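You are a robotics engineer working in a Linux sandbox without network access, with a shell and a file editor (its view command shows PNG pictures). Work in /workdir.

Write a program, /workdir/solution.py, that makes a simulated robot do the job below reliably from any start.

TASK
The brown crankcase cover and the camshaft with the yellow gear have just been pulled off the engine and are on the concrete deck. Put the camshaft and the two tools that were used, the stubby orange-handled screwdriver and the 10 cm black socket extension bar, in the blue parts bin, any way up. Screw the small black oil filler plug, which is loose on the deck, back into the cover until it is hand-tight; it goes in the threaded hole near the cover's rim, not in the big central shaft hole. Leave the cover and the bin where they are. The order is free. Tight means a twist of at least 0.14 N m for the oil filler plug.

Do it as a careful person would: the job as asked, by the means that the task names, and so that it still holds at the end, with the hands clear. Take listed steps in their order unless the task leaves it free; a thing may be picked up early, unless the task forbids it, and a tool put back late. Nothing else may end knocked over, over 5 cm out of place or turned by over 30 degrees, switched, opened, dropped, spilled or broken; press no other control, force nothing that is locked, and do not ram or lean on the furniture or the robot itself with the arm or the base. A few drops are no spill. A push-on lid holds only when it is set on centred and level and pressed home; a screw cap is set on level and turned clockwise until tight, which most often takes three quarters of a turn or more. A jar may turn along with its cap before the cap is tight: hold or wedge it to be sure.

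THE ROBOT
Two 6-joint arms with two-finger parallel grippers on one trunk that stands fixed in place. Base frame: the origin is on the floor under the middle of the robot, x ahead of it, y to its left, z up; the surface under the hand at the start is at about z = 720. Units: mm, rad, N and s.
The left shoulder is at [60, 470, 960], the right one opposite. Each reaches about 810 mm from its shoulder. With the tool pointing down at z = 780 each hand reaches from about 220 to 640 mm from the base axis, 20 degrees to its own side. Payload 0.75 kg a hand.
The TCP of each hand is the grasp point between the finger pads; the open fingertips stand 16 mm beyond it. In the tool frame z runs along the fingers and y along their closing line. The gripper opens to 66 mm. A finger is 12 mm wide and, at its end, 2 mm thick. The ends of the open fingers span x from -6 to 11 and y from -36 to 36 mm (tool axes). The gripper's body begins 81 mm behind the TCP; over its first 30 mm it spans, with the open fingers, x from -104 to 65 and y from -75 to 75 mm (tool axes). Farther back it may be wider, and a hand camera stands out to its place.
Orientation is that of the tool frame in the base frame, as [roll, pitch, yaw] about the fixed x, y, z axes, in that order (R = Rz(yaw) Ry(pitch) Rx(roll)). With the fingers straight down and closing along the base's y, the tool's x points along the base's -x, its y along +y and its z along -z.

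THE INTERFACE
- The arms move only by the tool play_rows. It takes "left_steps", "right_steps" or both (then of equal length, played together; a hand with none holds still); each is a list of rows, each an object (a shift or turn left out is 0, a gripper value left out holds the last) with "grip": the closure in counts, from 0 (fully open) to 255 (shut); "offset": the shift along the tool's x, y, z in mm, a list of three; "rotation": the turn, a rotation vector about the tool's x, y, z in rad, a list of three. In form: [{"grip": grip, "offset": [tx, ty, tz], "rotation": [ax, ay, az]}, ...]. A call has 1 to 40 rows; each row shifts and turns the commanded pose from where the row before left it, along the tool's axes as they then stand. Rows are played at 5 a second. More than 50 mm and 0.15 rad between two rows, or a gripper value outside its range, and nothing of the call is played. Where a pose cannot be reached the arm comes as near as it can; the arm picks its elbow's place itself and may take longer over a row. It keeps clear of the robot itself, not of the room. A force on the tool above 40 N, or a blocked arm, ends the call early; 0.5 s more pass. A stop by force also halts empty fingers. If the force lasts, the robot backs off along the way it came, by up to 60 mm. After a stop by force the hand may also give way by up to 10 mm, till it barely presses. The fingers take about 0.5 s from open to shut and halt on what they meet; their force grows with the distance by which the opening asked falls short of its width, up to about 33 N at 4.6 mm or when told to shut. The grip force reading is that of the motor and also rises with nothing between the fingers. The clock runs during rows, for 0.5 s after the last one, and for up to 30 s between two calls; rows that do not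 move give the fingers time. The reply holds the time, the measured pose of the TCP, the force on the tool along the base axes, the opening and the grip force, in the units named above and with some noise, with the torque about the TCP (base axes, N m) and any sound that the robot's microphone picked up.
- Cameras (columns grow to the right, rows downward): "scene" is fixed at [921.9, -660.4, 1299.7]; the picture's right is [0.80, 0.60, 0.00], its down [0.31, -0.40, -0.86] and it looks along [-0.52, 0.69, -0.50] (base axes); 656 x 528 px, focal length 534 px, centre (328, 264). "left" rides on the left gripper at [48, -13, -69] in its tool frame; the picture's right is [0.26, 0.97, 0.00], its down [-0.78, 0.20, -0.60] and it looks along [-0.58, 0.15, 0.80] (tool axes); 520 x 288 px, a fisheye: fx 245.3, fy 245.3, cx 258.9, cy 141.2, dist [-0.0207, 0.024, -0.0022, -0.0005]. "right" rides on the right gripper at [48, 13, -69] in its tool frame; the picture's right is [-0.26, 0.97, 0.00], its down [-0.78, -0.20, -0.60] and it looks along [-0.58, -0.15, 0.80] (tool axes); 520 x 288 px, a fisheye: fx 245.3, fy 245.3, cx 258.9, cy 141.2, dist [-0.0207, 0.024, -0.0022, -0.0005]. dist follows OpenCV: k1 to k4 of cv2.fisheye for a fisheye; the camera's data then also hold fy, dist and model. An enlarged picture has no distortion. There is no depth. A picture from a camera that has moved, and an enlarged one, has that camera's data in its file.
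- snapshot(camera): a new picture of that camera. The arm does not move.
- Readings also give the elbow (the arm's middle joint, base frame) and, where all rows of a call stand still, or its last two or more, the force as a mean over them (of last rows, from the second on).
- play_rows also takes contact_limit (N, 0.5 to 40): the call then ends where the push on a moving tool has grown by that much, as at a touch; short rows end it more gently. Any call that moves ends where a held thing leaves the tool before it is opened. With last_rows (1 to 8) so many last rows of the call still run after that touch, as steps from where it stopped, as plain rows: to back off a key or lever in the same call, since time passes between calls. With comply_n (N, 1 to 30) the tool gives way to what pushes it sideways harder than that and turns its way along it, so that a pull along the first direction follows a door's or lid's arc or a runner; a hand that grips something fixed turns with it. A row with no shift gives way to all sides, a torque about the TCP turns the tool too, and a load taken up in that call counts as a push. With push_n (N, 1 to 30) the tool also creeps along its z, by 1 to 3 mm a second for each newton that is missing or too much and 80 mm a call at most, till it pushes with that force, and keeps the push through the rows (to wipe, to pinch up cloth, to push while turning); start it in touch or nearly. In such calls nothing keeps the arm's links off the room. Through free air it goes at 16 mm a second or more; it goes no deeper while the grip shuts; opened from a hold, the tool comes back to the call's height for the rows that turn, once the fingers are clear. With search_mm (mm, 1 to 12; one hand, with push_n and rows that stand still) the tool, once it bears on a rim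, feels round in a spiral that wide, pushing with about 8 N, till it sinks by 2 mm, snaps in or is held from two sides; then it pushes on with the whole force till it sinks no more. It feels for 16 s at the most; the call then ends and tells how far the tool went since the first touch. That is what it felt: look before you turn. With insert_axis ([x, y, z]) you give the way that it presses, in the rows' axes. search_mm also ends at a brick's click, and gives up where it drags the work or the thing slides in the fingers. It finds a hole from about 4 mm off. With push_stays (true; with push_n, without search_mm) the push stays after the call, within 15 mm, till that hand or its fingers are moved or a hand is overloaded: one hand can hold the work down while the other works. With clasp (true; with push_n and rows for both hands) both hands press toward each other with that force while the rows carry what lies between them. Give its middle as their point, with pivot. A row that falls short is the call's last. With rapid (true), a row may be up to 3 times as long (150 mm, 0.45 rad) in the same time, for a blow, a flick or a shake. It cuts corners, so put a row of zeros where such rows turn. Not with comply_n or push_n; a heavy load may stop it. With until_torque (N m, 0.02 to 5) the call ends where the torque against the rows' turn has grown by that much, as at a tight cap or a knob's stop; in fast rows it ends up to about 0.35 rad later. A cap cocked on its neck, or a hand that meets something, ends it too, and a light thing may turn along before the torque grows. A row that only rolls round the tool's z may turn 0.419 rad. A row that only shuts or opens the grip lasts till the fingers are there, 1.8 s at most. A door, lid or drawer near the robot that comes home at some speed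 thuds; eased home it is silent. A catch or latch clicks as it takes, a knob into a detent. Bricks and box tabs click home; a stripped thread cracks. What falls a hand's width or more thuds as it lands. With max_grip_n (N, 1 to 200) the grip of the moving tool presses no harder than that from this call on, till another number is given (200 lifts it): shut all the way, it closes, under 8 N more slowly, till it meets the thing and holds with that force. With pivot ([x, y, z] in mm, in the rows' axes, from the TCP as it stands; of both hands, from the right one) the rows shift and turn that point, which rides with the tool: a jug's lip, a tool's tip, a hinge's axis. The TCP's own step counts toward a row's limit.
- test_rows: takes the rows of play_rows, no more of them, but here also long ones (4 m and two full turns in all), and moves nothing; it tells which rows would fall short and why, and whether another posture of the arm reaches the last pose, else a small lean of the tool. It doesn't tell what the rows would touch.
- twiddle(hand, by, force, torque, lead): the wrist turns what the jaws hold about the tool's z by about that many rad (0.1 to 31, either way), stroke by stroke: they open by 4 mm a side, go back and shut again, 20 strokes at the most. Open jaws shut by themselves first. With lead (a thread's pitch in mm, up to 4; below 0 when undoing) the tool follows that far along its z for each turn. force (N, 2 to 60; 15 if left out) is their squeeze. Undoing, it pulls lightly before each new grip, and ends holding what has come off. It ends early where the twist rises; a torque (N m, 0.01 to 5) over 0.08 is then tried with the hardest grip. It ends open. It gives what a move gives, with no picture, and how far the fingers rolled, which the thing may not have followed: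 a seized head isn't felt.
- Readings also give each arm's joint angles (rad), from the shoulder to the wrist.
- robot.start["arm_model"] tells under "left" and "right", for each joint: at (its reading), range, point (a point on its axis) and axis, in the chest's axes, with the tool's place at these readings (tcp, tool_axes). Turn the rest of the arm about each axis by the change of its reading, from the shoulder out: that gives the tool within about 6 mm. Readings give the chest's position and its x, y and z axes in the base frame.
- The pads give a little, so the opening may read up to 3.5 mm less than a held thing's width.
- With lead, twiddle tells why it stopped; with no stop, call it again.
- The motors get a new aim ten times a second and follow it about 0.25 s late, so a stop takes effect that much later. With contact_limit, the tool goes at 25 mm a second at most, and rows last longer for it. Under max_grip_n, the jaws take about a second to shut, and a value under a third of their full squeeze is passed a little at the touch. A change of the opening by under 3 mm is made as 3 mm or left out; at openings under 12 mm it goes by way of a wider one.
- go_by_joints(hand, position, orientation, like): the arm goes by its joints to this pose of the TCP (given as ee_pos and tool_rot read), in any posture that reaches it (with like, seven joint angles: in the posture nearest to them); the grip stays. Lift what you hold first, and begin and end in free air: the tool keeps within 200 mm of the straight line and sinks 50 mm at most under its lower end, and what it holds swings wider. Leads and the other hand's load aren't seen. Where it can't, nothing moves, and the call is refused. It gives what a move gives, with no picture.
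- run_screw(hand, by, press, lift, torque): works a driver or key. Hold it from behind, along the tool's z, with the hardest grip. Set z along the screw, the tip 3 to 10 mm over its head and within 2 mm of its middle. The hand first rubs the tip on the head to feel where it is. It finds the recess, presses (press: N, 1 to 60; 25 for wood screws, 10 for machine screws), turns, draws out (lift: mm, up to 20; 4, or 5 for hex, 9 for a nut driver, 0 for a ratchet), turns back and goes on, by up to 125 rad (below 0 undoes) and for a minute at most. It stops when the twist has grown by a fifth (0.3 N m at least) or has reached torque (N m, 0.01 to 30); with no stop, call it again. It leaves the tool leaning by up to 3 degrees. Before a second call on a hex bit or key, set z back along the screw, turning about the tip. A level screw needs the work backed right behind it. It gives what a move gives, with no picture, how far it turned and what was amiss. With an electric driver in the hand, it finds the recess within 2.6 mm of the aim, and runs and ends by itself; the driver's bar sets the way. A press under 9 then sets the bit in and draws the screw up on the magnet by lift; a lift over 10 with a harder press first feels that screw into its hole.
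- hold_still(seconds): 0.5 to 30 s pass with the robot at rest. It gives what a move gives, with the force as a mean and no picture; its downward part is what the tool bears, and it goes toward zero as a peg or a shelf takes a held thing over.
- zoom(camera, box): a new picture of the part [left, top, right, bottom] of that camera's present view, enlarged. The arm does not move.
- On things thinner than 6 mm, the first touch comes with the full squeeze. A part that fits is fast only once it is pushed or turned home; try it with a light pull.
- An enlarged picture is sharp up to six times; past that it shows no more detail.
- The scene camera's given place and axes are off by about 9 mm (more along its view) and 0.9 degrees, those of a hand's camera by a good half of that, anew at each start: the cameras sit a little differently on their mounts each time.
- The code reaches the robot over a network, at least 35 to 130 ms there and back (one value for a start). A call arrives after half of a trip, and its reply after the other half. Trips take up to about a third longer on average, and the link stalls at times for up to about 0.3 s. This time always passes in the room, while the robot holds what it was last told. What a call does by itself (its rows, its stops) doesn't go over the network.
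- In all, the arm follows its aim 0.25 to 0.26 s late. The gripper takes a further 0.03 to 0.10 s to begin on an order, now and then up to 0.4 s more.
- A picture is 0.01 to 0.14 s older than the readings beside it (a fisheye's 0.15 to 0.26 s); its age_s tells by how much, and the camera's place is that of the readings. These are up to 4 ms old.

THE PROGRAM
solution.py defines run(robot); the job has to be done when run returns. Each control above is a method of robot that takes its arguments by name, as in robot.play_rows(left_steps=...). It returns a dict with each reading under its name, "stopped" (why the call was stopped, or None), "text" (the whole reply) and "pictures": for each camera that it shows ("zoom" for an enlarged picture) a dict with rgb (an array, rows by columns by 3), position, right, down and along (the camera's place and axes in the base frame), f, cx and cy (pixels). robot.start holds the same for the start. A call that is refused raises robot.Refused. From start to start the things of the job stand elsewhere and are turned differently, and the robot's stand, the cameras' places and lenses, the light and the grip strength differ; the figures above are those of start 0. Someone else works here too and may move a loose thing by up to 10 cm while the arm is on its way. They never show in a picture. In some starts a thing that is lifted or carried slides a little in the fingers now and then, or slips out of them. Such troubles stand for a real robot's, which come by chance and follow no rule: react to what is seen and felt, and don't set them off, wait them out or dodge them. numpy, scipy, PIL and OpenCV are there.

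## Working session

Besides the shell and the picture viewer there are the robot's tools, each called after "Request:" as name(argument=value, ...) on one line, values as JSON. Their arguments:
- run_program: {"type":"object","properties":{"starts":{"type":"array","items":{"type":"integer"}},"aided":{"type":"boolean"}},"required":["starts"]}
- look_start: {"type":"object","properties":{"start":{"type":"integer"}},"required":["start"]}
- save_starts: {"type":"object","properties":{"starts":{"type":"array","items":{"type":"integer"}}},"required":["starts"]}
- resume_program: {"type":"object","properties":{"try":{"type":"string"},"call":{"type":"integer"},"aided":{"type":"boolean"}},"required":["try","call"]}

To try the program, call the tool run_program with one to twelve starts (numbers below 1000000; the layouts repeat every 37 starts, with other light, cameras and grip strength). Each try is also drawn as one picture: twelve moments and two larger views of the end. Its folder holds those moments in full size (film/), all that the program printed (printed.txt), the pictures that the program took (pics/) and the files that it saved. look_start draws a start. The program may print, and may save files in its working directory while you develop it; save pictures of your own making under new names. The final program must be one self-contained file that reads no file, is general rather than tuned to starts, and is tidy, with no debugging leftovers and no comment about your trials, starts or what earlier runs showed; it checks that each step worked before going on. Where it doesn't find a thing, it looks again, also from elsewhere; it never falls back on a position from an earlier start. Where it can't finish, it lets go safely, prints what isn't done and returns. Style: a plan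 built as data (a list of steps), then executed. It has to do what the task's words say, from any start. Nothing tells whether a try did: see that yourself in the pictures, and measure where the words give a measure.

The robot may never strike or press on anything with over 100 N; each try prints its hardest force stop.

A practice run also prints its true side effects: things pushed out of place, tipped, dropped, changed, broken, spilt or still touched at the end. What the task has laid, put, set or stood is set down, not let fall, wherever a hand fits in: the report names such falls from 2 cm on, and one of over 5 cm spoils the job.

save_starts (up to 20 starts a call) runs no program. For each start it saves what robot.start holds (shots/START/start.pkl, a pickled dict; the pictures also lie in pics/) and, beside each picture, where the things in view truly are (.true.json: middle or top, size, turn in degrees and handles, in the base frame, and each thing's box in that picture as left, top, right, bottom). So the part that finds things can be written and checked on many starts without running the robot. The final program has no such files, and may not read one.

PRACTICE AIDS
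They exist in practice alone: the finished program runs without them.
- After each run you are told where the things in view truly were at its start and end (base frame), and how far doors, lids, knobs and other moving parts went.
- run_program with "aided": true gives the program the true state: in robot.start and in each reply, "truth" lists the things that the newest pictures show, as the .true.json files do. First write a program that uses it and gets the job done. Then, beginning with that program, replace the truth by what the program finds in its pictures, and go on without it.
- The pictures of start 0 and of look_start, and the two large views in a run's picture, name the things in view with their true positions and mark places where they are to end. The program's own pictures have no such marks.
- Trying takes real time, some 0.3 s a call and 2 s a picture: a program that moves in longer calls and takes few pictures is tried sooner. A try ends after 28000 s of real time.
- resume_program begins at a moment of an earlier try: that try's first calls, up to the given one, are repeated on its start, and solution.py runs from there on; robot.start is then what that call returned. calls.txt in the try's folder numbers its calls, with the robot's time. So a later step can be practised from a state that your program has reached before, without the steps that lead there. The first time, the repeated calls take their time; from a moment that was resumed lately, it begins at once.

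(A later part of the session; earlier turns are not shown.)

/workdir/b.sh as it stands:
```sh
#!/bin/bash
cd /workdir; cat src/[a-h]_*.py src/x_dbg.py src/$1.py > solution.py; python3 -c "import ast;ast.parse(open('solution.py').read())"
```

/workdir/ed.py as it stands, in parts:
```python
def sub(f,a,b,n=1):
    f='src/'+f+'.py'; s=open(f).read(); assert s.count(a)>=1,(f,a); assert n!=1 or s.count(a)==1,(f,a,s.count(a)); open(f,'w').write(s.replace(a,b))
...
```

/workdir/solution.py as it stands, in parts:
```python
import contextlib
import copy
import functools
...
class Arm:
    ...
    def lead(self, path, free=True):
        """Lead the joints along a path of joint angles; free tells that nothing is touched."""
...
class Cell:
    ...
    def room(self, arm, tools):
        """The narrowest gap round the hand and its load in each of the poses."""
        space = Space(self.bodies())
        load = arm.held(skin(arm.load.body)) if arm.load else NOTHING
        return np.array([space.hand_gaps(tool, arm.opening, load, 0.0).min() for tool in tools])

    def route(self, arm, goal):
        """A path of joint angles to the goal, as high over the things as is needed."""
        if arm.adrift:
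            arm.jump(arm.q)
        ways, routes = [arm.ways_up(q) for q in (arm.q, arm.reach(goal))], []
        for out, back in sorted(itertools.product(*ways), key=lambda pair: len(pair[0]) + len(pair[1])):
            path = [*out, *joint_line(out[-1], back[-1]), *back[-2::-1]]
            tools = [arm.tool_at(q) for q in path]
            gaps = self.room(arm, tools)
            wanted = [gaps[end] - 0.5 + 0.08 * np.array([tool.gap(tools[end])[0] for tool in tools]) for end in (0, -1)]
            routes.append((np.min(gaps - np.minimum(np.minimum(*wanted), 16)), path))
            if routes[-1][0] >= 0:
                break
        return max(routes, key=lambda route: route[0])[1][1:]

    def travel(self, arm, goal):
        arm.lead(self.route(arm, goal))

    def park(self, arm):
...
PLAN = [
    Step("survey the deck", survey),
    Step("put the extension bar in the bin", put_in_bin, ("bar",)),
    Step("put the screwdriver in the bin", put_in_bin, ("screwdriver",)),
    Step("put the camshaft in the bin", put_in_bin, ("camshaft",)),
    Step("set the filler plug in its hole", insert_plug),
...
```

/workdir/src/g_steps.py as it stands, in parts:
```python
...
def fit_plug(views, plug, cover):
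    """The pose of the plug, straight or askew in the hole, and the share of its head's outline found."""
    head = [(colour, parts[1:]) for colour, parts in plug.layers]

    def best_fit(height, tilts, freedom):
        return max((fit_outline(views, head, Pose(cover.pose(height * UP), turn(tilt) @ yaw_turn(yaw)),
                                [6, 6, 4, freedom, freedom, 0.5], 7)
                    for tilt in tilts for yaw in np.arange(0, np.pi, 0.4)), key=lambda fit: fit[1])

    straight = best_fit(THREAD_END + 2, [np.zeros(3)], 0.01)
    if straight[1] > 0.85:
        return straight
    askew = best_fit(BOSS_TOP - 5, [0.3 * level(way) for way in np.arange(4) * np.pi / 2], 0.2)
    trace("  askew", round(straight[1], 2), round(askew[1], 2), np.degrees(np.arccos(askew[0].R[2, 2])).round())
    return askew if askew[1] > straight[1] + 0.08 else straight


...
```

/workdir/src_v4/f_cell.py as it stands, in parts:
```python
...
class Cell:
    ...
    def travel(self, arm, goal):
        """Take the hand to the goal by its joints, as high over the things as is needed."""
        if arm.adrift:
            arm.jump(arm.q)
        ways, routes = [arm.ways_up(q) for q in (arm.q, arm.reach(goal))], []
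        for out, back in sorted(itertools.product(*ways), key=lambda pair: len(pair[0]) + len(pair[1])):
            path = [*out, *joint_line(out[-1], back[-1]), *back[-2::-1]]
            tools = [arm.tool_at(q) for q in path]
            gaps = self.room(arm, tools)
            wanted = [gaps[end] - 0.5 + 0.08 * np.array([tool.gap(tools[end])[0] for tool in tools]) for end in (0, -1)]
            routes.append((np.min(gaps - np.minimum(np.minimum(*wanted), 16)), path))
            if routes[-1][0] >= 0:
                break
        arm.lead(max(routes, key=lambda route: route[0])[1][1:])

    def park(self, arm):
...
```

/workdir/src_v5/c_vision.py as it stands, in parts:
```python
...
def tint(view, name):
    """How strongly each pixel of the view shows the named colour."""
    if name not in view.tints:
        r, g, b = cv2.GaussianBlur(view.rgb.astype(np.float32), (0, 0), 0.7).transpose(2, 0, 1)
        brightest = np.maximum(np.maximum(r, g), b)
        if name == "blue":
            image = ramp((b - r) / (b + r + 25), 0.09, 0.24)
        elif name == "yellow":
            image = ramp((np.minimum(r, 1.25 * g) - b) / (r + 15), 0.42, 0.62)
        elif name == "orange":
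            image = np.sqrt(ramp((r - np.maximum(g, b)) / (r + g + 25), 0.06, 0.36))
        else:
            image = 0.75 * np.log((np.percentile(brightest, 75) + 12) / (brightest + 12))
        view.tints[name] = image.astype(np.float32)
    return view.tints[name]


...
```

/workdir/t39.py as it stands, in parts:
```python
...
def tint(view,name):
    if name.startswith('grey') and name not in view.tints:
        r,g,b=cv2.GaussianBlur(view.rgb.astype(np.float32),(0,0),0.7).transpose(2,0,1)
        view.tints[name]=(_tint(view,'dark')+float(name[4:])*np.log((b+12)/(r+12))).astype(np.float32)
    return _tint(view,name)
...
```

```bash
cd /workdir && cat t39.py; cat src/x_dbg.py; cat rep.sh; cat sp.sh; cat ed.py
```

```text
exec(open('t14.py').read())
_tint=tint
def tint(view,name):
    if name.startswith('grey') and name not in view.tints:
        r,g,b=cv2.GaussianBlur(view.rgb.astype(np.float32),(0,0),0.7).transpose(2,0,1)
        view.tints[name]=(_tint(view,'dark')+float(name[4:])*np.log((b+12)/(r+12))).astype(np.float32)
    return _tint(view,name)
for r in sys.argv[1:]:
    V=views(r); T,d=cp(r,4); plug,cover=T['plug'],T['cover']
    L=open(f'runs/{r}/log.txt').read().split('\n')
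    S=[(float(l.split()[3]),int(l[1:].split()[0])) for l in L if '] plug 0' in l or '] plug 1' in l]
    s,n=min(S)
    vs=[V[k] for k in sorted(V) if k<=n][-3:]
    n0=[int(l[1:].split()[0]) for l in L if 'confirm cover' in l][0]
    es=[V[k] for k in sorted(V) if k<=n0][-3:]
    keep=cover.pose; c=np.mean([v.on_plane(np.array([260.,260.]),keep.p[2]+BOSS_TOP+15) for v in vs],0); o=r[:3]+r[9:]
    for colour in('dark','grey0.7','grey1.2'):
        plug.layers=[(colour,plug.layers[0][1])]
        cover.pose=Pose([c[0],c[1],keep.p[2]],keep.R); p,sh=fit_plug(vs,plug,cover)
        cover.pose=keep; e=fit_plug(es,plug,cover)[1]
        o+=' | %s %.2f z%.1f y%d t%d empty %.2f'%(colour,sh,p.p[2]-keep.p[2]-THREAD_END,np.degrees(heading(p.R[:,0]))%180,np.degrees(np.arccos(min(1,p.R[2,2]))),e)
    print(o,'log',s,flush=True)


import pickle, time as _t, traceback
np.set_printoptions(precision=1,suppress=True,linewidth=200)
CALLS=[0]; CELL_=[None]
def trace(*a):
    with open('log.txt','a') as f: print('[%d %.0fs]'%(CALLS[0],CELL_[0].state['time_s']),*a,file=f)
_init=Cell.__init__
def _i(self,robot): _init(self,robot); CELL_[0]=self
Cell.__init__=_i
_call=Cell.call
LAST={}; KEY=dict(bar='extension bar',screwdriver='stubby screwdriver',camshaft='camshaft',plug='oil filler plug')
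def where(): return '>'.join(f.name for f in traceback.extract_stack()[:-2] if f.name not in('_c','run','attempt','<module>','play','lead','_ld','_run_module_as_main','_run_code'))[-45:]
_lead=Arm.lead
def _ld(self,path,free=True):
    names=[f.name for f in traceback.extract_stack()]
    if free and 'engage' not in names and 'enter_hole' not in names:
        out=[t for t in self.cell.things.values() if t.pose and 'pick' in names and 'travel' not in names and np.linalg.norm(t.centre-self.pose.p)<130 and t.lying and t is min(self.cell.things.values(),key=lambda u:np.linalg.norm((u.centre-self.tool_at(path[-1]).p)[:2]) if u.pose and u.lying else 1e9)]
        sp=Space(self.cell.bodies(*out)); load=self.held(skin(self.load.body)) if self.load else NOTHING
        g=[sp.hand_gaps(self.tool_at(q),self.opening,load).min() for q in path]
        if min(g)<3.5: trace('TIGHT',np.round([g[0],min(g),g[-1]],1),np.argmin(g),len(g),where())
    return _lead(self,path,free)
Arm.lead=_ld
def _c(self,name,**k):
    CALLS[0]+=1; r=_call(self,name,**k)
    if r: trace('STOPPED',r.split(';')[0].split('(the read')[0],where())
    tx=self.state['text']
    for a in self.arms:
        F=np.linalg.norm(a.reading('ft_force'))
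        if F>28: trace('FORCE',a.hand,round(F),a.reading('ft_force'),'q2 %.2f'%a.q[2],where())
    held=[KEY[a.load.name] for a in self.arms if a.load]
    for t in self.state.get('truth',[]):
        if 'centre' in t and t['name'] in list(KEY.values())+['parts bin','crankcase cover']:
            n=t['name']; c=np.array(t['centre'],float)
            if n in LAST and n not in held and np.linalg.norm(c-LAST[n])>5: trace('MOVED',n,LAST[n],c,'t',t.get('tilt'),where()); LAST[n]=c
            if n not in LAST or n in held: LAST[n]=c
    for l in tx.split('\n'):
        if 'sound' in l.lower() or 'heard' in l.lower() or 'short' in l.lower(): trace('TEXT',l[:200])
    return r
Cell.call=_c
_look=Arm.look
VIEWS=[]
def _l(self,*a,**k):
    CALLS[0]+=1; v=_look(self,*a,**k); VIEWS.append((CALLS[0],v)); return v
Arm.look=_l
def plain(v): return dict(clear=v.clear,rgb=v.rgb,hand=v.hand,q=v.q,p=v.pose.p,R=v.pose.R,f=v.f,centre=v.centre,rp=v.read_pose.p,rR=v.read_pose.R)
def checkpoint(cell,tag):
    P=lambda p:p and (p.p,p.R)
    d=dict(start={k:v for k,v in cell.first.items()} if hasattr(cell,'first') else cell.robot.start,calls=CALLS[0],deck=cell.deck,
      arms=[dict(errors=a.errors,drift=a.drift,stickiness=a.stickiness,aim=a.aim,load=a.load and a.load.name,held=P(a.held)) for a in cell.arms],
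      things={n:(P(t.pose),t.lost) for n,t in cell.things.items()})
    pickle.dump(d,open(f'cp_{tag}.pkl','wb'))
def restore(robot,path,tag_lost=False):
    d=pickle.load(open(path,'rb')); now=robot.start
    class Rb: start=d['start']
    cell=Cell(Rb); cell.robot=robot; cell.state=now; cell.first=d['start']; cell.deck=d['deck']; CALLS[0]=d['calls']
    P=lambda p:p and Pose(*p)
    for n,(p,b) in d['things'].items(): cell.things[n].pose=P(p); cell.things[n].lost=b and tag_lost
    for a,x in zip(cell.arms,d['arms']):
        a.robot=robot; a.adrift=False; a.errors,a.drift,a.stickiness,a.aim=x['errors'],x['drift'],x['stickiness'],x['aim']; a.load=x['load'] and cell.things[x['load']]; a.held=P(x['held'])
    return cell
def dump_views(): pickle.dump({'views':[dict(plain(v),n=n) for n,v in VIEWS]},open('data.pkl','wb'))
def tr(cell,*names):
    for t in cell.state.get('truth',[]):
        if t['name'] in names: print('    TRUE',{k:v for k,v in t.items() if k not in('size','box')})
def truth(cell):
    o=''
    for t in cell.state.get('truth',[]):
        if t['name'] in('oil filler plug','crankcase cover'): o+='| %s %d,%d,%d y%d t%d '%(t['name'][:3],*t['centre'],t['yaw'],t['tilt'])
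    return o

_attempt=attempt
def attempt(cell,action,*a):
    r=_attempt(cell,action,*a)
    if r: trace('TROUBLE',str(r)[:70])
    return r
_run=run
def run(robot):
    try: _run(robot)
    except Exception: traceback.print_exc(file=__import__('sys').stdout)
    dump_views()
#!/bin/bash
# notable log lines of all starts of a run
for d in runs/$1_start*; do echo "== $d"; grep -E "TROUBLE|STOPPED|TIGHT|cover turned|closer|TEXT|askew" $d/log.txt | cut -c1-${2:-150} | head -${3:-8}; grep -c " entry " $d/log.txt | awk '$1>1{print "entries",$1}'; done
#!/bin/bash
# condensed screwing log
sed -n '/engaged/,$p' runs/$1/log.txt | grep -v FORCE | awk '/  spin/{n++; tw=tw" "$6"/"$8; a=$0;next}{if(a){print "   tw/w:" tw; print a;a="";tw=""};print}' | cut -c1-${2:-200} | head -${3:-50}
def sub(f,a,b,n=1):
    f='src/'+f+'.py'; s=open(f).read(); assert s.count(a)>=1,(f,a); assert n!=1 or s.count(a)==1,(f,a,s.count(a)); open(f,'w').write(s.replace(a,b))
def between(f,a,b,new):
    f='src/'+f+'.py'; s=open(f).read(); i=s.index(a); j=s.index(b,i) if b else len(s); open(f,'w').write(s[:i]+new+s[j:])
```

```bash
cd /workdir && cp -r src src_v6 && python3 - <<'E'
from ed import *
sub('c_vision','''        else:
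            image = 0.75''','''        elif name == "grey":   # dark and not brown, as the plug is against the cover
            image = tint(view, "dark") + 1.2 * np.log((b + 12) / (r + 12))
        else:
            image = 0.75''')
sub('g_steps','head = [(colour, parts[1:]) for colour, parts in plug.layers]','head = [("grey", plug.body[1:])]')
E
./b.sh x_none; echo ok
```

```text
ok
```

Request:
run_program(starts=[146,125,140,128,113,114,116,120], aided=true)

```text
start 146: the program ran to its end; ended at 614 s after 371 calls; force stops 1, the hardest at 40 N; side effects: none; picture: runs/041_start146/film.png
truly, at the start (base frame, mm): camshaft middle [349.0, 167.0, 793.0], turned -157.0 degrees; parts bin top [558.0, 156.0, 724.0], turned 164.0 degrees; stubby screwdriver middle [452.0, 368.0, 734.0], turned 157.0 degrees; parts bin middle [558.0, 156.0, 782.0], turned 164.0 degrees; extension bar middle [362.0, 49.0, 729.0], turned 89.0 degrees; crankcase cover middle [601.0, -215.0, 748.0], turned -20.0 degrees
truly, at the end (base frame, mm): camshaft middle [554.0, 113.0, 797.0], turned -64.0 degrees; parts bin middle [558.0, 156.0, 782.0], turned 164.0 degrees; extension bar middle [566.0, 189.0, 731.0], turned 3.0 degrees; crankcase cover middle [585.0, -221.0, 748.0], turned -23.0 degrees; plaster flake middle [454.0, 509.0, 721.0], turned -40.0 degrees; oil filler plug middle [497.0, -229.0, 782.0], turned -87.0 degrees
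Done: survey the deck.
Done: put the extension bar in the bin.
Done: put the screwdriver in the bin.
Done: put the camshaft in the bin.
Trouble (set the filler plug in its hole): the right arm was stopped: stopped in row 7 (right hand): the force on the tool passed its limit at 40 N (the readings are from after the stop); the commanded pose is now the measured one.
Done: set the filler plug in its hole.
The plug stands fast against 0.40 N m.
Done: screw the filler plug tight.
Done: move the hands clear.
The job is done.

start 125: the program ran to its end; ended at 695 s after 399 calls; force stops 0; side effects: none; picture: runs/041_start125/film.png
truly, at the start (base frame, mm): camshaft middle [351.0, 253.0, 793.0], turned -14.0 degrees; stubby screwdriver middle [370.0, 441.0, 734.0], turned 55.0 degrees; parts bin middle [646.0, 289.0, 782.0], turned 159.0 degrees; extension bar middle [340.0, 40.0, 729.0], turned -109.0 degrees; crankcase cover middle [567.0, -49.0, 748.0], turned 161.0 degrees
truly, at the end (base frame, mm): camshaft middle [628.0, 258.0, 797.0], turned -17.0 degrees; stubby screwdriver middle [657.0, 326.0, 737.0], turned 141.0 degrees; parts bin middle [646.0, 289.0, 782.0], turned 159.0 degrees; extension bar middle [679.0, 354.0, 731.0], turned 149.0 degrees; crankcase cover middle [573.0, -42.0, 748.0], turned 162.0 degrees; plaster flake middle [454.0, 659.0, 721.0], turned -40.0 degrees
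Done: survey the deck.
Done: put the extension bar in the bin.
Done: put the screwdriver in the bin.
Done: put the camshaft in the bin.
Done: set the filler plug in its hole.
The plug stands fast against 0.33 N m.
Done: screw the filler plug tight.
Done: move the hands clear.
The job is done.

start 140: the program ran to its end; ended at 845 s after 446 calls; force stops 0; side effects: none; picture: runs/041_start140/film.png
truly, at the start (base frame, mm): camshaft middle [383.0, 387.0, 793.0], turned -120.0 degrees; parts bin top [609.0, 348.0, 724.0], turned -69.0 degrees; stubby screwdriver middle [279.0, 522.0, 734.0], turned 129.0 degrees; parts bin middle [609.0, 348.0, 782.0], turned -69.0 degrees; extension bar middle [267.0, 118.0, 729.0], turned 168.0 degrees; crankcase cover middle [548.0, 29.0, 748.0], turned 153.0 degrees; oil filler plug middle [550.0, -190.0, 738.0], turned 0.0 degrees; plaster flake middle [354.0, 709.0, 721.0], turned -40.0 degrees
truly, at the end (base frame, mm): camshaft middle [648.0, 365.0, 797.0], turned 31.0 degrees; parts bin top [609.0, 348.0, 724.0], turned -69.0 degrees; stubby screwdriver middle [587.0, 343.0, 737.0], turned 95.0 degrees; parts bin middle [609.0, 348.0, 782.0], turned -69.0 degrees; extension bar middle [566.0, 329.0, 733.0], turned 55.0 degrees; crankcase cover middle [556.0, 32.0, 748.0], turned 149.0 degrees; plaster flake middle [354.0, 709.0, 721.0], turned -40.0 degrees
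Done: survey the deck.
Done: put the extension bar in the bin.
Done: put the screwdriver in the bin.
Done: put the camshaft in the bin.
Done: set the filler plug in its hole.
The plug stands fast against 0.52 N m.
Done: screw the filler plug tight.
Done: move the hands clear.
The job is done.

start 128: the program ran to its end; ended at 693 s after 379 calls; force stops 0; side effects: extension bar was let fall 4 cm into its place; picture: runs/041_start128/film.png
truly, at the start (base frame, mm): camshaft middle [375.0, 28.0, 793.0], turned 18.0 degrees; parts bin top [660.0, -133.0, 724.0], turned 12.0 degrees; stubby screwdriver middle [474.0, 150.0, 734.0], turned 27.0 degrees; parts bin middle [660.0, -133.0, 782.0], turned 12.0 degrees; extension bar middle [283.0, -76.0, 729.0], turned -47.0 degrees; crankcase cover middle [339.0, -337.0, 748.0], turned -8.0 degrees; oil filler plug middle [255.0, -523.0, 738.0], turned -45.0 degrees
truly, at the end (base frame, mm): camshaft middle [647.0, -123.0, 797.0], turned -37.0 degrees; parts bin top [661.0, -133.0, 724.0], turned 12.0 degrees; stubby screwdriver middle [667.0, -179.0, 737.0], turned -174.0 degrees; parts bin middle [661.0, -133.0, 782.0], turned 12.0 degrees; extension bar middle [678.0, -153.0, 733.0], turned -26.0 degrees; crankcase cover middle [333.0, -339.0, 748.0], turned -9.0 degrees; oil filler plug middle [249.0, -367.0, 782.0], turned -52.0 degrees; cover bolt middle [248.0, -829.0, 916.0], turned 40.0 degrees
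Done: survey the deck.
Done: put the extension bar in the bin.
Done: put the screwdriver in the bin.
Done: put the camshaft in the bin.
Done: set the filler plug in its hole.
The plug stands fast against 0.56 N m.
Done: screw the filler plug tight.
Done: move the hands clear.
The job is done.

start 113: the program ran to its end; ended at 599 s after 351 calls; force stops 0; side effects: none; picture: runs/041_start113/film.png
truly, at the start (base frame, mm): camshaft middle [390.0, 205.0, 793.0], turned 170.0 degrees; parts bin top [573.0, 378.0, 724.0], turned 74.0 degrees; stubby screwdriver middle [348.0, 397.0, 734.0], turned -91.0 degrees; parts bin middle [573.0, 378.0, 782.0], turned 74.0 degrees; extension bar middle [272.0, 77.0, 729.0], turned 110.0 degrees; crankcase cover middle [469.0, -31.0, 748.0], turned 85.0 degrees; oil filler plug middle [550.0, -190.0, 738.0], turned 0.0 degrees
truly, at the end (base frame, mm): camshaft middle [531.0, 395.0, 797.0], turned 90.0 degrees; parts bin top [573.0, 378.0, 724.0], turned 74.0 degrees; stubby screwdriver middle [568.0, 385.0, 737.0], turned 73.0 degrees; parts bin middle [573.0, 378.0, 782.0], turned 74.0 degrees; extension bar middle [603.0, 373.0, 733.0], turned -161.0 degrees; crankcase cover middle [473.0, -33.0, 748.0], turned 86.0 degrees; plaster flake middle [354.0, 709.0, 721.0], turned -40.0 degrees; oil filler plug middle [507.0, -114.0, 782.0], turned -30.0 degrees
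Done: survey the deck.
Done: put the extension bar in the bin.
Done: put the screwdriver in the bin.
Done: put the camshaft in the bin.
Done: set the filler plug in its hole.
The plug stands fast against 0.47 N m.
Done: screw the filler plug tight.
Done: move the hands clear.
The job is done.

start 114: the program ran to its end; ended at 548 s after 351 calls; force stops 0; side effects: none; picture: runs/041_start114/film.png
truly, at the start (base frame, mm): camshaft middle [272.0, 108.0, 793.0], turned -83.0 degrees; stubby screwdriver middle [316.0, 530.0, 734.0], turned 74.0 degrees; parts bin middle [613.0, 286.0, 782.0], turned -133.0 degrees; extension bar middle [379.0, 101.0, 729.0], turned -79.0 degrees; crankcase cover middle [594.0, -28.0, 748.0], turned 12.0 degrees; oil filler plug middle [550.0, -240.0, 738.0], turned 0.0 degrees
truly, at the end (base frame, mm): camshaft middle [644.0, 266.0, 797.0], turned 35.0 degrees; parts bin top [613.0, 286.0, 724.0], turned -133.0 degrees; stubby screwdriver middle [610.0, 294.0, 737.0], turned -105.0 degrees; parts bin middle [613.0, 286.0, 782.0], turned -133.0 degrees; extension bar middle [575.0, 321.0, 733.0], turned 28.0 degrees; crankcase cover middle [591.0, -33.0, 748.0], turned 12.0 degrees; plaster flake middle [354.0, 659.0, 721.0], turned -40.0 degrees
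Done: survey the deck.
Done: put the extension bar in the bin.
Done: put the screwdriver in the bin.
Done: put the camshaft in the bin.
Done: set the filler plug in its hole.
The plug stands fast against 0.34 N m.
Done: screw the filler plug tight.
Done: move the hands clear.
The job is done.

start 116: the program ran to its end; ended at 638 s after 357 calls; force stops 0; side effects: none; picture: runs/041_start116/film.png
truly, at the start (base frame, mm): camshaft middle [356.0, 242.0, 793.0], turned -122.0 degrees; parts bin top [578.0, 301.0, 724.0], turned -136.0 degrees; stubby screwdriver middle [332.0, 375.0, 734.0], turned -64.0 degrees; parts bin middle [578.0, 301.0, 782.0], turned -136.0 degrees; extension bar middle [358.0, 35.0, 729.0], turned 83.0 degrees; crankcase cover middle [566.0, 10.0, 748.0], turned -2.0 degrees
truly, at the end (base frame, mm): camshaft middle [601.0, 269.0, 797.0], turned -63.0 degrees; parts bin top [578.0, 301.0, 724.0], turned -136.0 degrees; stubby screwdriver middle [582.0, 308.0, 737.0], turned 41.0 degrees; parts bin middle [578.0, 301.0, 782.0], turned -136.0 degrees; extension bar middle [544.0, 336.0, 733.0], turned -156.0 degrees; crankcase cover middle [559.0, 4.0, 748.0], turned 0.0 degrees; plaster flake middle [404.0, 659.0, 721.0], turned -40.0 degrees
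Done: survey the deck.
Done: put the extension bar in the bin.
Done: put the screwdriver in the bin.
Done: put the camshaft in the bin.
Done: set the filler plug in its hole.
The plug stands fast against 0.35 N m.
Done: screw the filler plug tight.
Done: move the hands clear.
The job is done.

start 120: the program ran to its end; ended at 628 s after 387 calls; force stops 0; side effects: none; picture: runs/041_start120/film.png
truly, at the start (base frame, mm): camshaft middle [287.0, 238.0, 793.0], turned 170.0 degrees; parts bin top [660.0, 335.0, 724.0], turned -61.0 degrees; stubby screwdriver middle [342.0, 417.0, 734.0], turned -97.0 degrees; parts bin middle [660.0, 335.0, 782.0], turned -61.0 degrees; extension bar middle [297.0, 64.0, 729.0], turned -78.0 degrees; crankcase cover middle [550.0, -59.0, 748.0], turned -5.0 degrees; oil filler plug middle [600.0, -240.0, 738.0], turned 0.0 degrees
truly, at the end (base frame, mm): camshaft middle [663.0, 342.0, 797.0], turned -28.0 degrees; parts bin top [660.0, 335.0, 724.0], turned -61.0 degrees; stubby screwdriver middle [635.0, 313.0, 737.0], turned 118.0 degrees; parts bin middle [660.0, 335.0, 782.0], turned -61.0 degrees; extension bar middle [613.0, 301.0, 733.0], turned 77.0 degrees; crankcase cover middle [549.0, -52.0, 748.0], turned -11.0 degrees; plaster flake middle [404.0, 659.0, 721.0], turned -40.0 degrees; oil filler plug middle [465.0, -78.0, 782.0], turned -40.0 degrees
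Done: survey the deck.
Done: put the extension bar in the bin.
Done: put the screwdriver in the bin.
Done: put the camshaft in the bin.
Done: set the filler plug in its hole.
The plug stands fast against 0.37 N m.
Done: screw the filler plug tight.
Done: move the hands clear.
The job is done.
```

```bash
cd /workdir; ./rep.sh 041; grep -hE "\] plug [01]" runs/041_start*/log.txt | awk '{print $4}' | sort -n | head -12 | tr '\n' ' '; echo; sed -n '/STEP put the camshaft/,/engaged/p' runs/041_start146/log.txt | cut -c1-190 | head -50
```

```text
== runs/041_start113
== runs/041_start114
== runs/041_start116
== runs/041_start120
entries 4
== runs/041_start125
[342 585s]   cover turned [0.1 0.  0.1] [-1.7  0.1  0.1] | cra 573,-43,748 y163 t0 | oil 659,-26,782 y48 t0 
[377 647s]   cover turned [-0.   0.1 -0.6] [ 0.2 -0.9 -0.6] | cra 572,-44,748 y163 t0 | oil 659,-28,782 y38 t0 
== runs/041_start128
[92 187s] TIGHT [-0.3 -0.3 -0.3] 0 1 _bin>bring>put_on_deck>set_down>let_go>follow
[233 449s]   askew 0.84 0.87 3.0
[265 498s]   askew 0.84 0.87 2.0
[297 546s]   askew 0.83 0.85 4.0
[328 595s]   askew 0.85 0.86 3.0
[350 633s]   askew 0.85 0.85 0.0
[378 688s]   askew 0.85 0.84 4.0
== runs/041_start140
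[414 779s]   cover turned [ 0.   0.1 -0.5] [-1.  -0.  -0.1] | cra 556,30,748 y150 t0 | oil 644,27,782 y147 t0 
entries 3
== runs/041_start146
[161 293s] STOPPED stopped in row 7 (right hand): the force on the tool passed its limit at 40 N  insert_plug>enter_hole>follow
[161 293s] TROUBLE the right arm was stopped: stopped in row 7 (right hand): the force on
[164 296s] TIGHT [ 1.5  1.5 20. ] 0 15 back_off>follow
0.83 0.84 0.84 0.85 0.85 0.85 0.87 0.93 0.93 0.93 0.93 0.94 
[125 227s] STEP put the camshaft in the bin None
[136 256s] confirm cover 1.0 [ 0.4 -1.5 -0.4]
[140 266s] confirm plug 0.99 [-0.3  0.1 -0.2]
[144 271s] at grasp right [ 0.3 -0.9 -0.4] lean 23.0
[148 275s] held plug 1.0 slid 0.4 w 5.8 [13.6 -0.1 34. ]
[151 282s] held plug 0.85 slid 6.0 w 5.8 [15.8 -1.  39.4]
[152 282s] confirm cover 1.0 [-0.2  0.4  0.1]
[155 285s] held plug 0.88 slid 0.9 w 5.8 [15.9 -1.3 40.2]
[156 285s] confirm cover 1.0 [-0.4  1.2  0. ]
[159 290s]   stage -1 [ 1.1  0.1 -2.1] [3.4, 2.6, 5.6]
[160 291s]   stage -4 [-0.8 -0.6 -2. ] [22.4, 14.4, -6.2]
[161 293s] STOPPED stopped in row 7 (right hand): the force on the tool passed its limit at 40 N  insert_plug>enter_hole>follow
[161 293s] TROUBLE the right arm was stopped: stopped in row 7 (right hand): the force on
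[164 296s] TIGHT [ 1.5  1.5 20. ] 0 15 back_off>follow
[174 313s] confirm cover 1.0 [-2.  -4.6 -0.6]
[177 323s] held plug 0.95 slid 3.2 w 5.8 [15.  -1.2 42.9]
[178 323s] confirm cover 1.0 [-0.1  0.   0.1]
[180 327s]   stage -1 [2.5 0.3 1.1] [-12.8, -9.8, 6.3]
[181 329s]   stage -4 [-0.2  0.4 -0.7] [20.4, 14.1, -4.8]
[182 332s] FORCE right 31 [-25.6, -15.5, 7.7] q2 1.13 insert_plug>enter_hole>follow
[182 332s] MOVED crankcase cover [ 601. -215.  748.] [ 595. -216.  748.] t 0 insert_plug>enter_hole>follow
[182 332s]   stage -9.7 [-3.3  0.3 -6.4] [-25.6, -15.5, 7.7]
[183 333s]   stage -10 [-2.9  0.1 -6.5] [-22.0, -11.8, 7.4]
[183 333s] entry -90.0 [-2.9  0.1 -6.5] lean 23.0 | cra 595,-216,748 y-20 t0 | oil 508,-228,786 y-85 t0 
[196 353s] plug 0.98 yaw 95.0 [-2.5  0.2  3.8] | cra 595,-216,748 y-20 t0 | oil 508,-228,786 y-85 t0 
[196 353s] STEP set the filler plug in its hole None
[199 360s] engaged [-0.8  0.3 -0.3] lean 0.0 skew -0.0
```

View /workdir/runs/041_start146/film.png

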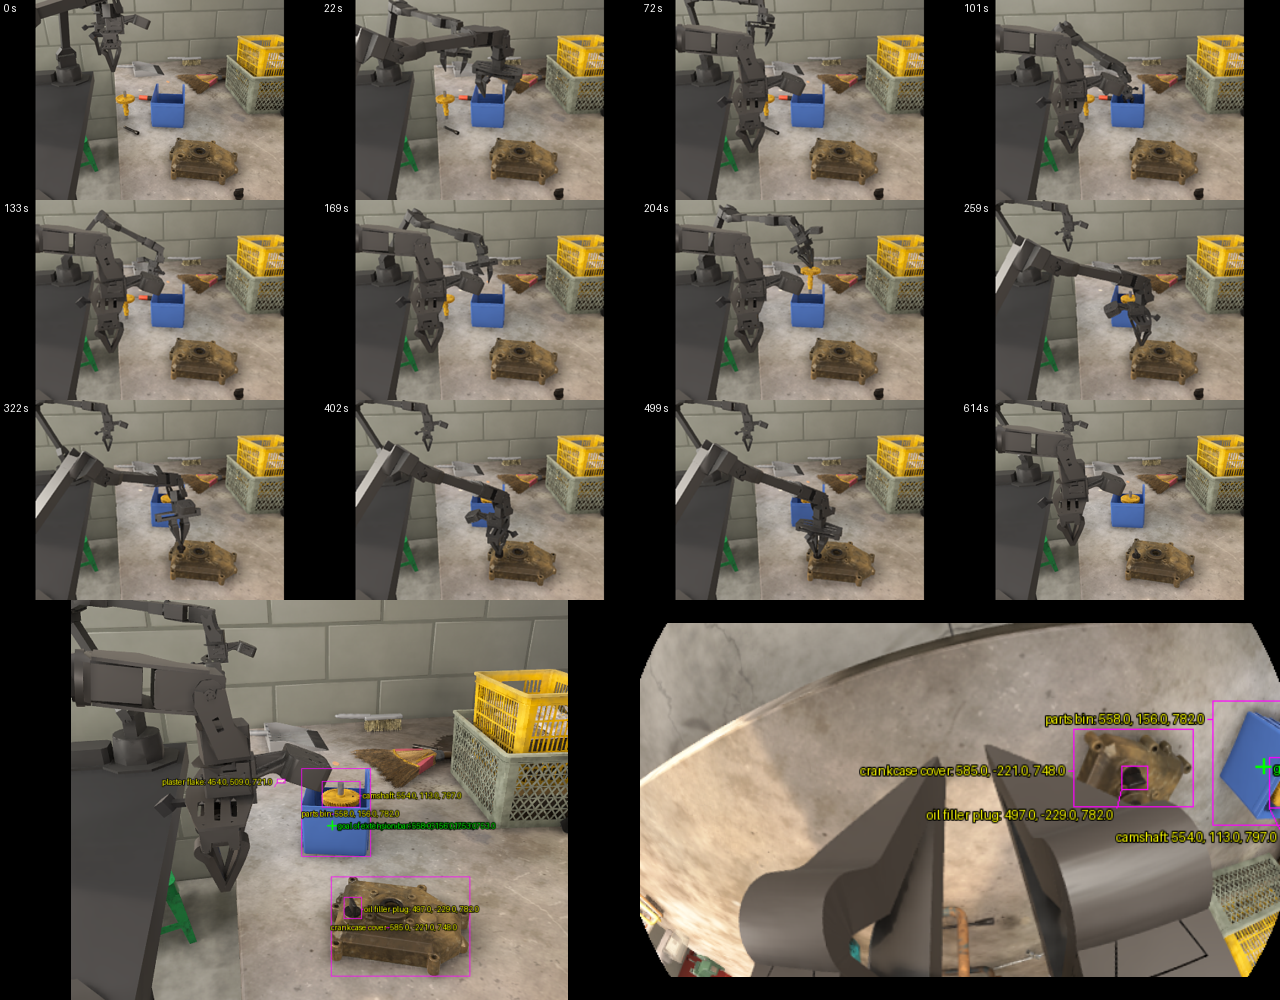

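```bash
cd /workdir && sed -n '1,/STEP put the camshaft/p' runs/041_start128/log.txt | cut -c1-170 | head -50; echo; grep -h "at place" runs/03[3-9]_start*/log.txt runs/04*_start*/log.txt | awk '{print $NF, $(NF-1)}' | sort -n | awk '$1>22 && $1<60' | tr '\n' ';'
```

```text
[45 42s] recognise cover 0.99 [ 322.4 -336.6  750.1] ground 0.0
[45 42s] recognise bin 0.98 [ 660.2 -142.9  782.3] ground 0.0
[45 42s] recognise camshaft 0.93 [375.7  23.3 793.7] ground 0.0
[45 42s] recognise screwdriver 0.77 [476.2 143.3 733.8] ground 0.0
[45 42s] recognise bar 0.91 [286.5 -80.4 726.5] ground 0.0
[45 42s] recognise plug 0.98 [ 248.4 -526.9  737.8] ground 0.0
[45 42s] STEP survey the deck None
[50 81s] confirm bar 0.82 [-2.5  1.1 -0.1]
[53 85s] at grasp right [-0.2  1.1  1.3] lean 12.0
[59 98s] confirm bin 0.79 [-0.   0.7  0.4]
[63 105s] at place [1.3 2.2 2.9] spare 4 lean 36.0 foot, middle 7.0 46.0
[64 107s] MOVED extension bar [ 662. -157.  773.] [ 678. -157.  733.] t 1 put_in_bin>set_down>let_go>grip
[68 120s] FORCE right 31 [26.7, 15.3, -1.4] q2 0.86 put_in_bin>look_in_bin>views_of>travel
[69 121s] FORCE right 28 [24.6, 14.1, -0.7] q2 0.86 put_in_bin>look_in_bin>views_of>rest
[73 125s] recognise bar 0.99 [ 680.9 -163.6  730.8] ground 4.0
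[73 125s] STEP put the extension bar in the bin None
[78 163s] confirm screwdriver 0.84 [-0.  -0.1  0.1]
[81 168s] at grasp left [ 0.2 -0.2 -0.8] lean 7.0
[89 184s] FORCE left 29 [-11.8, 22.3, 14.6] q2 0.97 put_in_bin>bring>put_on_deck>set_down>follow
[89 184s] at place [ 1.9 -3.2  3.9] spare 7 lean 32.0 foot, middle 0.0 14.0
[90 184s] MOVED stubby screwdriver [ 337. -139.  738.] [ 335. -149.  733.] t 23 in_bin>bring>put_on_deck>set_down>let_go>grip
[92 187s] FORCE left 28 [11.6, -23.8, -9.6] q2 0.99 _bin>bring>put_on_deck>set_down>let_go>follow
[92 187s] TIGHT [-0.3 -0.3 -0.3] 0 1 _bin>bring>put_on_deck>set_down>let_go>follow
[97 198s] FORCE left 28 [-7.3, 27.2, -1.0] q2 0.85 in_bin>bring>put_on_deck>find>views_of>travel
[102 209s] recognise screwdriver 0.89 [ 333.7 -153.6  732.8] ground 0.0
[107 228s] confirm screwdriver 0.83 [-0.  -0.1  0.2]
[110 232s] at grasp right [-0.6 -0.9  0.2] lean 8.0
[116 248s] confirm bin 0.89 [ 0.7 -0.4  0.7]
[119 253s] at place [-0.9 -0.2 -1.3] spare 3 lean 39.0 foot, middle 0.0 40.0
[120 254s] MOVED stubby screwdriver [ 671. -198.  764.] [ 667. -179.  737.] t 113 put_in_bin>set_down>let_go>grip
[130 275s] recognise screwdriver 0.83 [ 665.  -186.8  738.1] ground 4.0
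[130 275s] STEP put the screwdriver in the bin None
[134 287s] confirm camshaft 0.76 [-0.8 -0.7  0.1]
[138 292s] at grasp right [-0.1  1.4  0.1] lean 42.0
[142 296s] held camshaft 0.78 slid 1.4 w 13.0 [ 92.6  -0.8 103.1]
[145 303s] held camshaft 0.74 slid 1.3 w 13.0 [ 93.7  -1.  102.4]
[146 303s] confirm bin 0.83 [-1.2  0.8 -0.1]
[148 308s] at place [ 0.1 -0.1 -0.2] spare 16 lean 42.0 foot, middle 0.0 73.0
[158 324s] recognise camshaft 0.92 [ 645.1 -130.3  797.6] ground 4.0
[158 324s] STEP put the camshaft in the bin None

23.0 0.0;23.0 0.0;23.0 0.0;23.0 12.0;23.0 8.0;24.0 0.0;24.0 0.0;24.0 3.0;25.0 0.0;25.0 8.0;26.0 0.0;26.0 7.0;27.0 0.0;27.0 0.0;27.0 0.0;28.0 0.0;28.0 0.0;28.0 0.0;28.0 0.0;28.0 0.0;28.0 0.0;28.0 0.0;28.0 0.0;28.0 1.0;29.0 0.0;29.0 0.0;29.0 0.0;29.0 0.0;29.0 4.0;30.0 -1.0;30.0 0.0;30.0 0.0;30.0 0.0;30.0 0.0;30.0 0.0;30.0 0.0;30.0 0.0;30.0 0.0;30.0 0.0;30.0 0.0;31.0 0.0;31.0 0.0;31.0 0.0;31.0 0.0;31.0 1.0;32.0 0.0;32.0 0.0;32.0 0.0;32.0 2.0;33.0 0.0;33.0 0.0;33.0 0.0;34.0 0.0;34.0 0.0;35.0 1.0;35.0 8.0;36.0 0.0;36.0 0.0;36.0 0.0;36.0 0.0;36.0 0.0;37.0 1.0;39.0 0.0;40.0 0.0;40.0 0.0;40.0 0.0;41.0 -1.0;41.0 0.0;41.0 0.0;41.0 1.0;43.0 0.0;43.0 0.0;45.0 0.0;45.0 3.0;46.0 7.0;47.0 4.0;48.0 1.0;48.0 10.0;53.0 21.0;
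```

View /workdir/runs/041_start128/film.png

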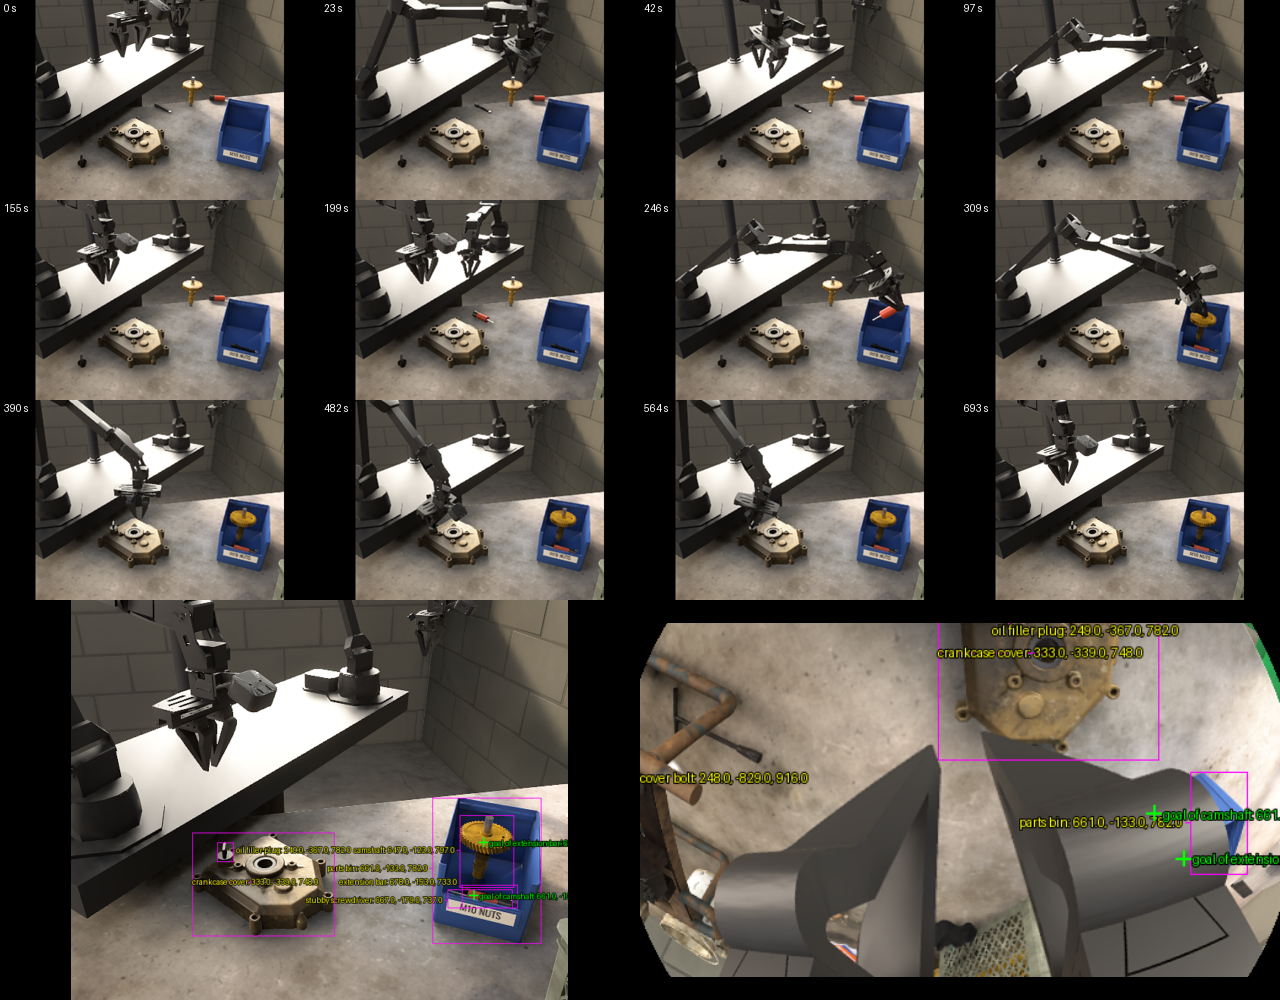

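```bash
cd /workdir && cat t19.py; cat t14.py; cat t12.py | head -40
```

```text
exec(open('off.py').read().split("if __name__")[0])
def trace(*a): pass
def cell_of(s):
    A,T=layout(s)
    class R: start=pickle.load(open(f'shots/{s}/start.pkl','rb'))
    c=Cell(R); c.things=T
    feet = np.vstack([t.pose(t.corners) for t in T.values()]); c.deck = ConvexHull(feet[feet[:, 2] < DECK + 10, :2]).equations + (0, 0, 25)
    return c
def one(arg):
    n,s=arg.split(':'); s=int(s); c=cell_of(s); t=c.things[n]; o=arg; t0=time.time(); sf=hole_site if n=='plug' else bin_site
    if n=='plug':
        for k in('bar','screwdriver','camshaft'): c.things[k].pose=None
    for k in range(3):
        site=sf(c,t); m=best_move(c,t,site,c.arms); direct=bool(m); m=m or best_move(c,t,deck_site(c,site),c.arms)
        if not m: o+=' | NONE'; break
        P=m.place@m.grasp.inverse()@t.pose
        o+=f' | {"go" if direct else "relay"} {m.arm.hand[0]} {m.cost:3.0f} l{lean(m.grasp):2.0f}/{lean(m.place):2.0f} {P(t.middle).round()} drop {P(t.middle)[2]-site.spot.p[2]-t.rests[0](t.middle)[2]:.0f}'
        if direct: break
        t.pose=P if t.upright else t.set_down(yaw_turn(heading(P.R[:,2]))@t.rests[-1].R,np.r_[P(t.middle)[:2],720])
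    return o+' %.0fs'%(time.time()-t0)
if __name__=='__main__':
  from multiprocessing import Pool
  for o in Pool().imap(one,sys.argv[1:]): print(o,flush=True)
exec(open('t12.py').read())
def trace(*a): pass
def mkcell(run,tag):
    T,d=cp(run,tag)
    class R: start=d['start']
    c=Cell(R); c.things=T; c.deck=d['deck']
    for t in T.values(): t.lost=False
    for a,x in zip(c.arms,d['arms']): a.errors=x['errors']
    return c
exec(open('lib.py').read())
def cp(run,tag):
    d=pickle.load(open(f'runs/{run}/cp_{tag}.pkl','rb')); T=make_things()
    for n,(p,b) in d['things'].items(): T[n].pose=p and Pose(*p)
    return T,d
def views(run):
    D=pickle.load(open(f'runs/{run}/data.pkl','rb')); return {x['n']:unplain(x) for x in D['views']}
def arm_of(d,i):
    class R: start=d['start']
    class C: robot=R; state=R.start
    a=Arm(C,HANDS[i]); a.errors=d['arms'][i]['errors']; return a
def gam(im,g=0.55): return (255*(im/255.)**g).astype(np.uint8)
def crop(v,c,rad,im,n=400):
    r=1.3*rad*v.f/np.linalg.norm(v.pose.p-c); c=v.project(c); k=n/2/r
    M=np.array([[k,0,n/2-k*c[0]],[0,k,n/2-k*c[1]]]); return cv2.warpAffine(im,M,(n,n),flags=cv2.INTER_CUBIC),M
def dbg(v,t,pose,g=0.7,n=400):
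    im,M=crop(v,pose(t.middle),t.radius,gam(bgr(v),g),n)
    for c,parts in t.layers:
        P,nn=outline(v,parts,pose)
        if len(P)<2: continue
        px=v.project(pose(P)); sc=v.f/np.mean((pose(P)-v.pose.p)@v.pose.R[:,2]); off,st=edges_near(v,c,px,nn,max(3.5,1.5*sc))
        ok=(st>0.2)&(np.abs(off)<max(1.5,1.2*sc))
        for u,o,s in zip(px@M[:,:2].T+M[:,2],ok,st): cv2.circle(im,tuple(int(round(x)) for x in u),1,(0,255,0) if o else (0,255,255) if s>0.2 else (0,0,255),-1)
    return im
def grid(ims,c,f='v/a.png'):
    ims=ims+[0*ims[0]]*(-len(ims)%c); cv2.imwrite(f,np.vstack([np.hstack(ims[i:i+c]) for i in range(0,len(ims),c)]))
```

```bash
cd /workdir && python3 - <<'E'
from ed import *
sub('a_geom','import contextlib\n','''"""Put the camshaft, the screwdriver and the extension bar in the bin, and screw the filler plug tight.

The arms are first calibrated on the deck's texture. Things are found by fitting their outlines in the
hand cameras' pictures, and each move is planned for reach and room. PLAN, at the end, lists the steps.
Units are mm, rad, N and N m.
"""
import contextlib
''')
sub('f_cell','''    def route(self, arm, goal):
        """A path of joint angles to the goal, as high over the things as is needed."""''','''    def travel(self, arm, goal):
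        """Move to the goal, as high over the things as is needed."""''')
sub('f_cell','''        return max(routes, key=lambda route: route[0])[1][1:]

    def travel(self, arm, goal):
        arm.lead(self.route(arm, goal))
''','''        arm.lead(max(routes, key=lambda route: route[0])[1][1:])
''')
E
cat > final.sh <<'E'
#!/bin/bash
cd /workdir; cat src/[a-h]_*.py | grep -vE '^\s*trace\(' > solution.py
python3 - <<'P'
import ast,re,collections
s=open('solution.py').read(); t=ast.parse(s)
names=collections.Counter(re.findall(r'[A-Za-z_]\w*',s))
defs=[n.name for n in ast.walk(t) if isinstance(n,(ast.FunctionDef,ast.ClassDef))]+[n.id for n in ast.walk(t) if isinstance(n,ast.Name) and isinstance(n.ctx,ast.Store)]+[n.attr for n in ast.walk(t) if isinstance(n,ast.Attribute) and isinstance(n.ctx,ast.Store)]
print('once:',sorted({d for d in defs if names[d]<2}))
for f in ast.walk(t):
    if isinstance(f,ast.FunctionDef):
        st={n.id for n in ast.walk(f) if isinstance(n,ast.Name) and isinstance(n.ctx,ast.Store)}|{a.arg for a in f.args.args}
        ld={n.id for n in ast.walk(f) if isinstance(n,ast.Name) and isinstance(n.ctx,ast.Load)}
        u=st-ld-{'_','self'}
        if u: print('unused in',f.name,u)
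print('lines',s.count('\n'),'longest',max(map(len,s.split('\n'))),'over120',[i+1 for i,l in enumerate(s.split('\n')) if len(l)>120])
print('suspicious',re.findall(r'\b(trace\(|truth|open\(|pickle|checkpoint)',s))
P
E
chmod +x final.sh; ./final.sh
```

```text
once: ['__call__', '__matmul__', 'run']
unused in hole_site {'thing'}
lines 1798 longest 127 over120 [638, 676, 1135, 1144, 1171, 1564, 1602]
suspicious []
```

```bash
cd /workdir && for n in 638 676 1135 1144 1171 1564 1602; do sed -n "${n}p" solution.py; done; grep -n "#" solution.py | grep -v -- "-----" | cut -c1-170
```

```text
            yield view, colour, points, pixels, normals, view.f / np.mean((pose(points) - view.pose.p) @ view.pose.R[:, 2])
            J = np.array([((view.project(trial(points)) - pixels) * normals).sum(1) for trial in trials]) / (1e-3 * noise)
        spots = np.array([(48 - ahead * (depth + 69), aside * (depth + 69), depth) for depth in distance + np.arange(0, 81, 40)
                options.append((strain(arm, tool) + 40 * abs(np.cos(slant) - ray[2]) + 0.5 * abs(yaw) - gain, ray, tool))
        larger = [other for other in self.things.values() if other is not thing and other.radius > min(thing.radius, 100)]
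    for lean, lean_to, flip in itertools.product(np.radians(range(0, 60, 2)), (arm.bearing(plug.centre), np.pi), (0, np.pi)):
    return stalled or 0.6 < rolled < 2.5 and abs(wrap(heading(plug.pose.R[:, 0]) - heading(before.R[:, 0]), np.pi)) < 0.15
223:ERROR_SPREAD = np.r_[0.010, 0.006, 0.006, 0.06, 0.06, 0.04,   # joint offsets
224:                     5.0, 5.0, 1.5, 0.005, 0.005,             # shift and tilt of the arm's foot
225:                     5.0, 5.0, 5.0, 0.007, 0.007, 0.007]      # the camera's mount
426:            if self.q[2] < self.least_bend + 0.4:   # in a stretched arm, friction alone can read as a hard push
516:# How far inside its outline, in mm, a highlight may hide a colour.
557:        elif name == "grey":   # dark and not brown, as the plug is against the cover
691:# Where a thing is taken: the stretch of its axis, its width there, how far the closing line
692:# may be turned about the axis, the height over the ground that the fingertips keep, and the
693:# greatest lean that is welcome (below 0 the camera is on the low side and sees the thing's foot).
879:# Where a thing is to be set down: the spot, the half sizes of the area round it (in the spot's
880:# axes), the best place in it, whether it must stand, and the thing that takes it or else the
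881:# outline on the deck that it must stay within.
1053:# Left-hand poses (the right hand mirrors them): x, y, z, yaw, lean, way of the lean.
1425:# The plug's foot enters the hole by one edge, is pushed to the wall and righted. For each stage:
1426:# its tilt, its place toward the low edge and over the rim, and the pace.
1428:# Ways to tilt it, from the way the hand leans; best is sideways and not away from the shoulder.
1430:FORK = (0, 0, 12)   # the middle of the pads' hold on the tab, in the tool frame
1443:    give = (np.linalg.norm((rim - arm.shoulder)[:2]) / 170) ** 2   # the arm is stiff near its base
```

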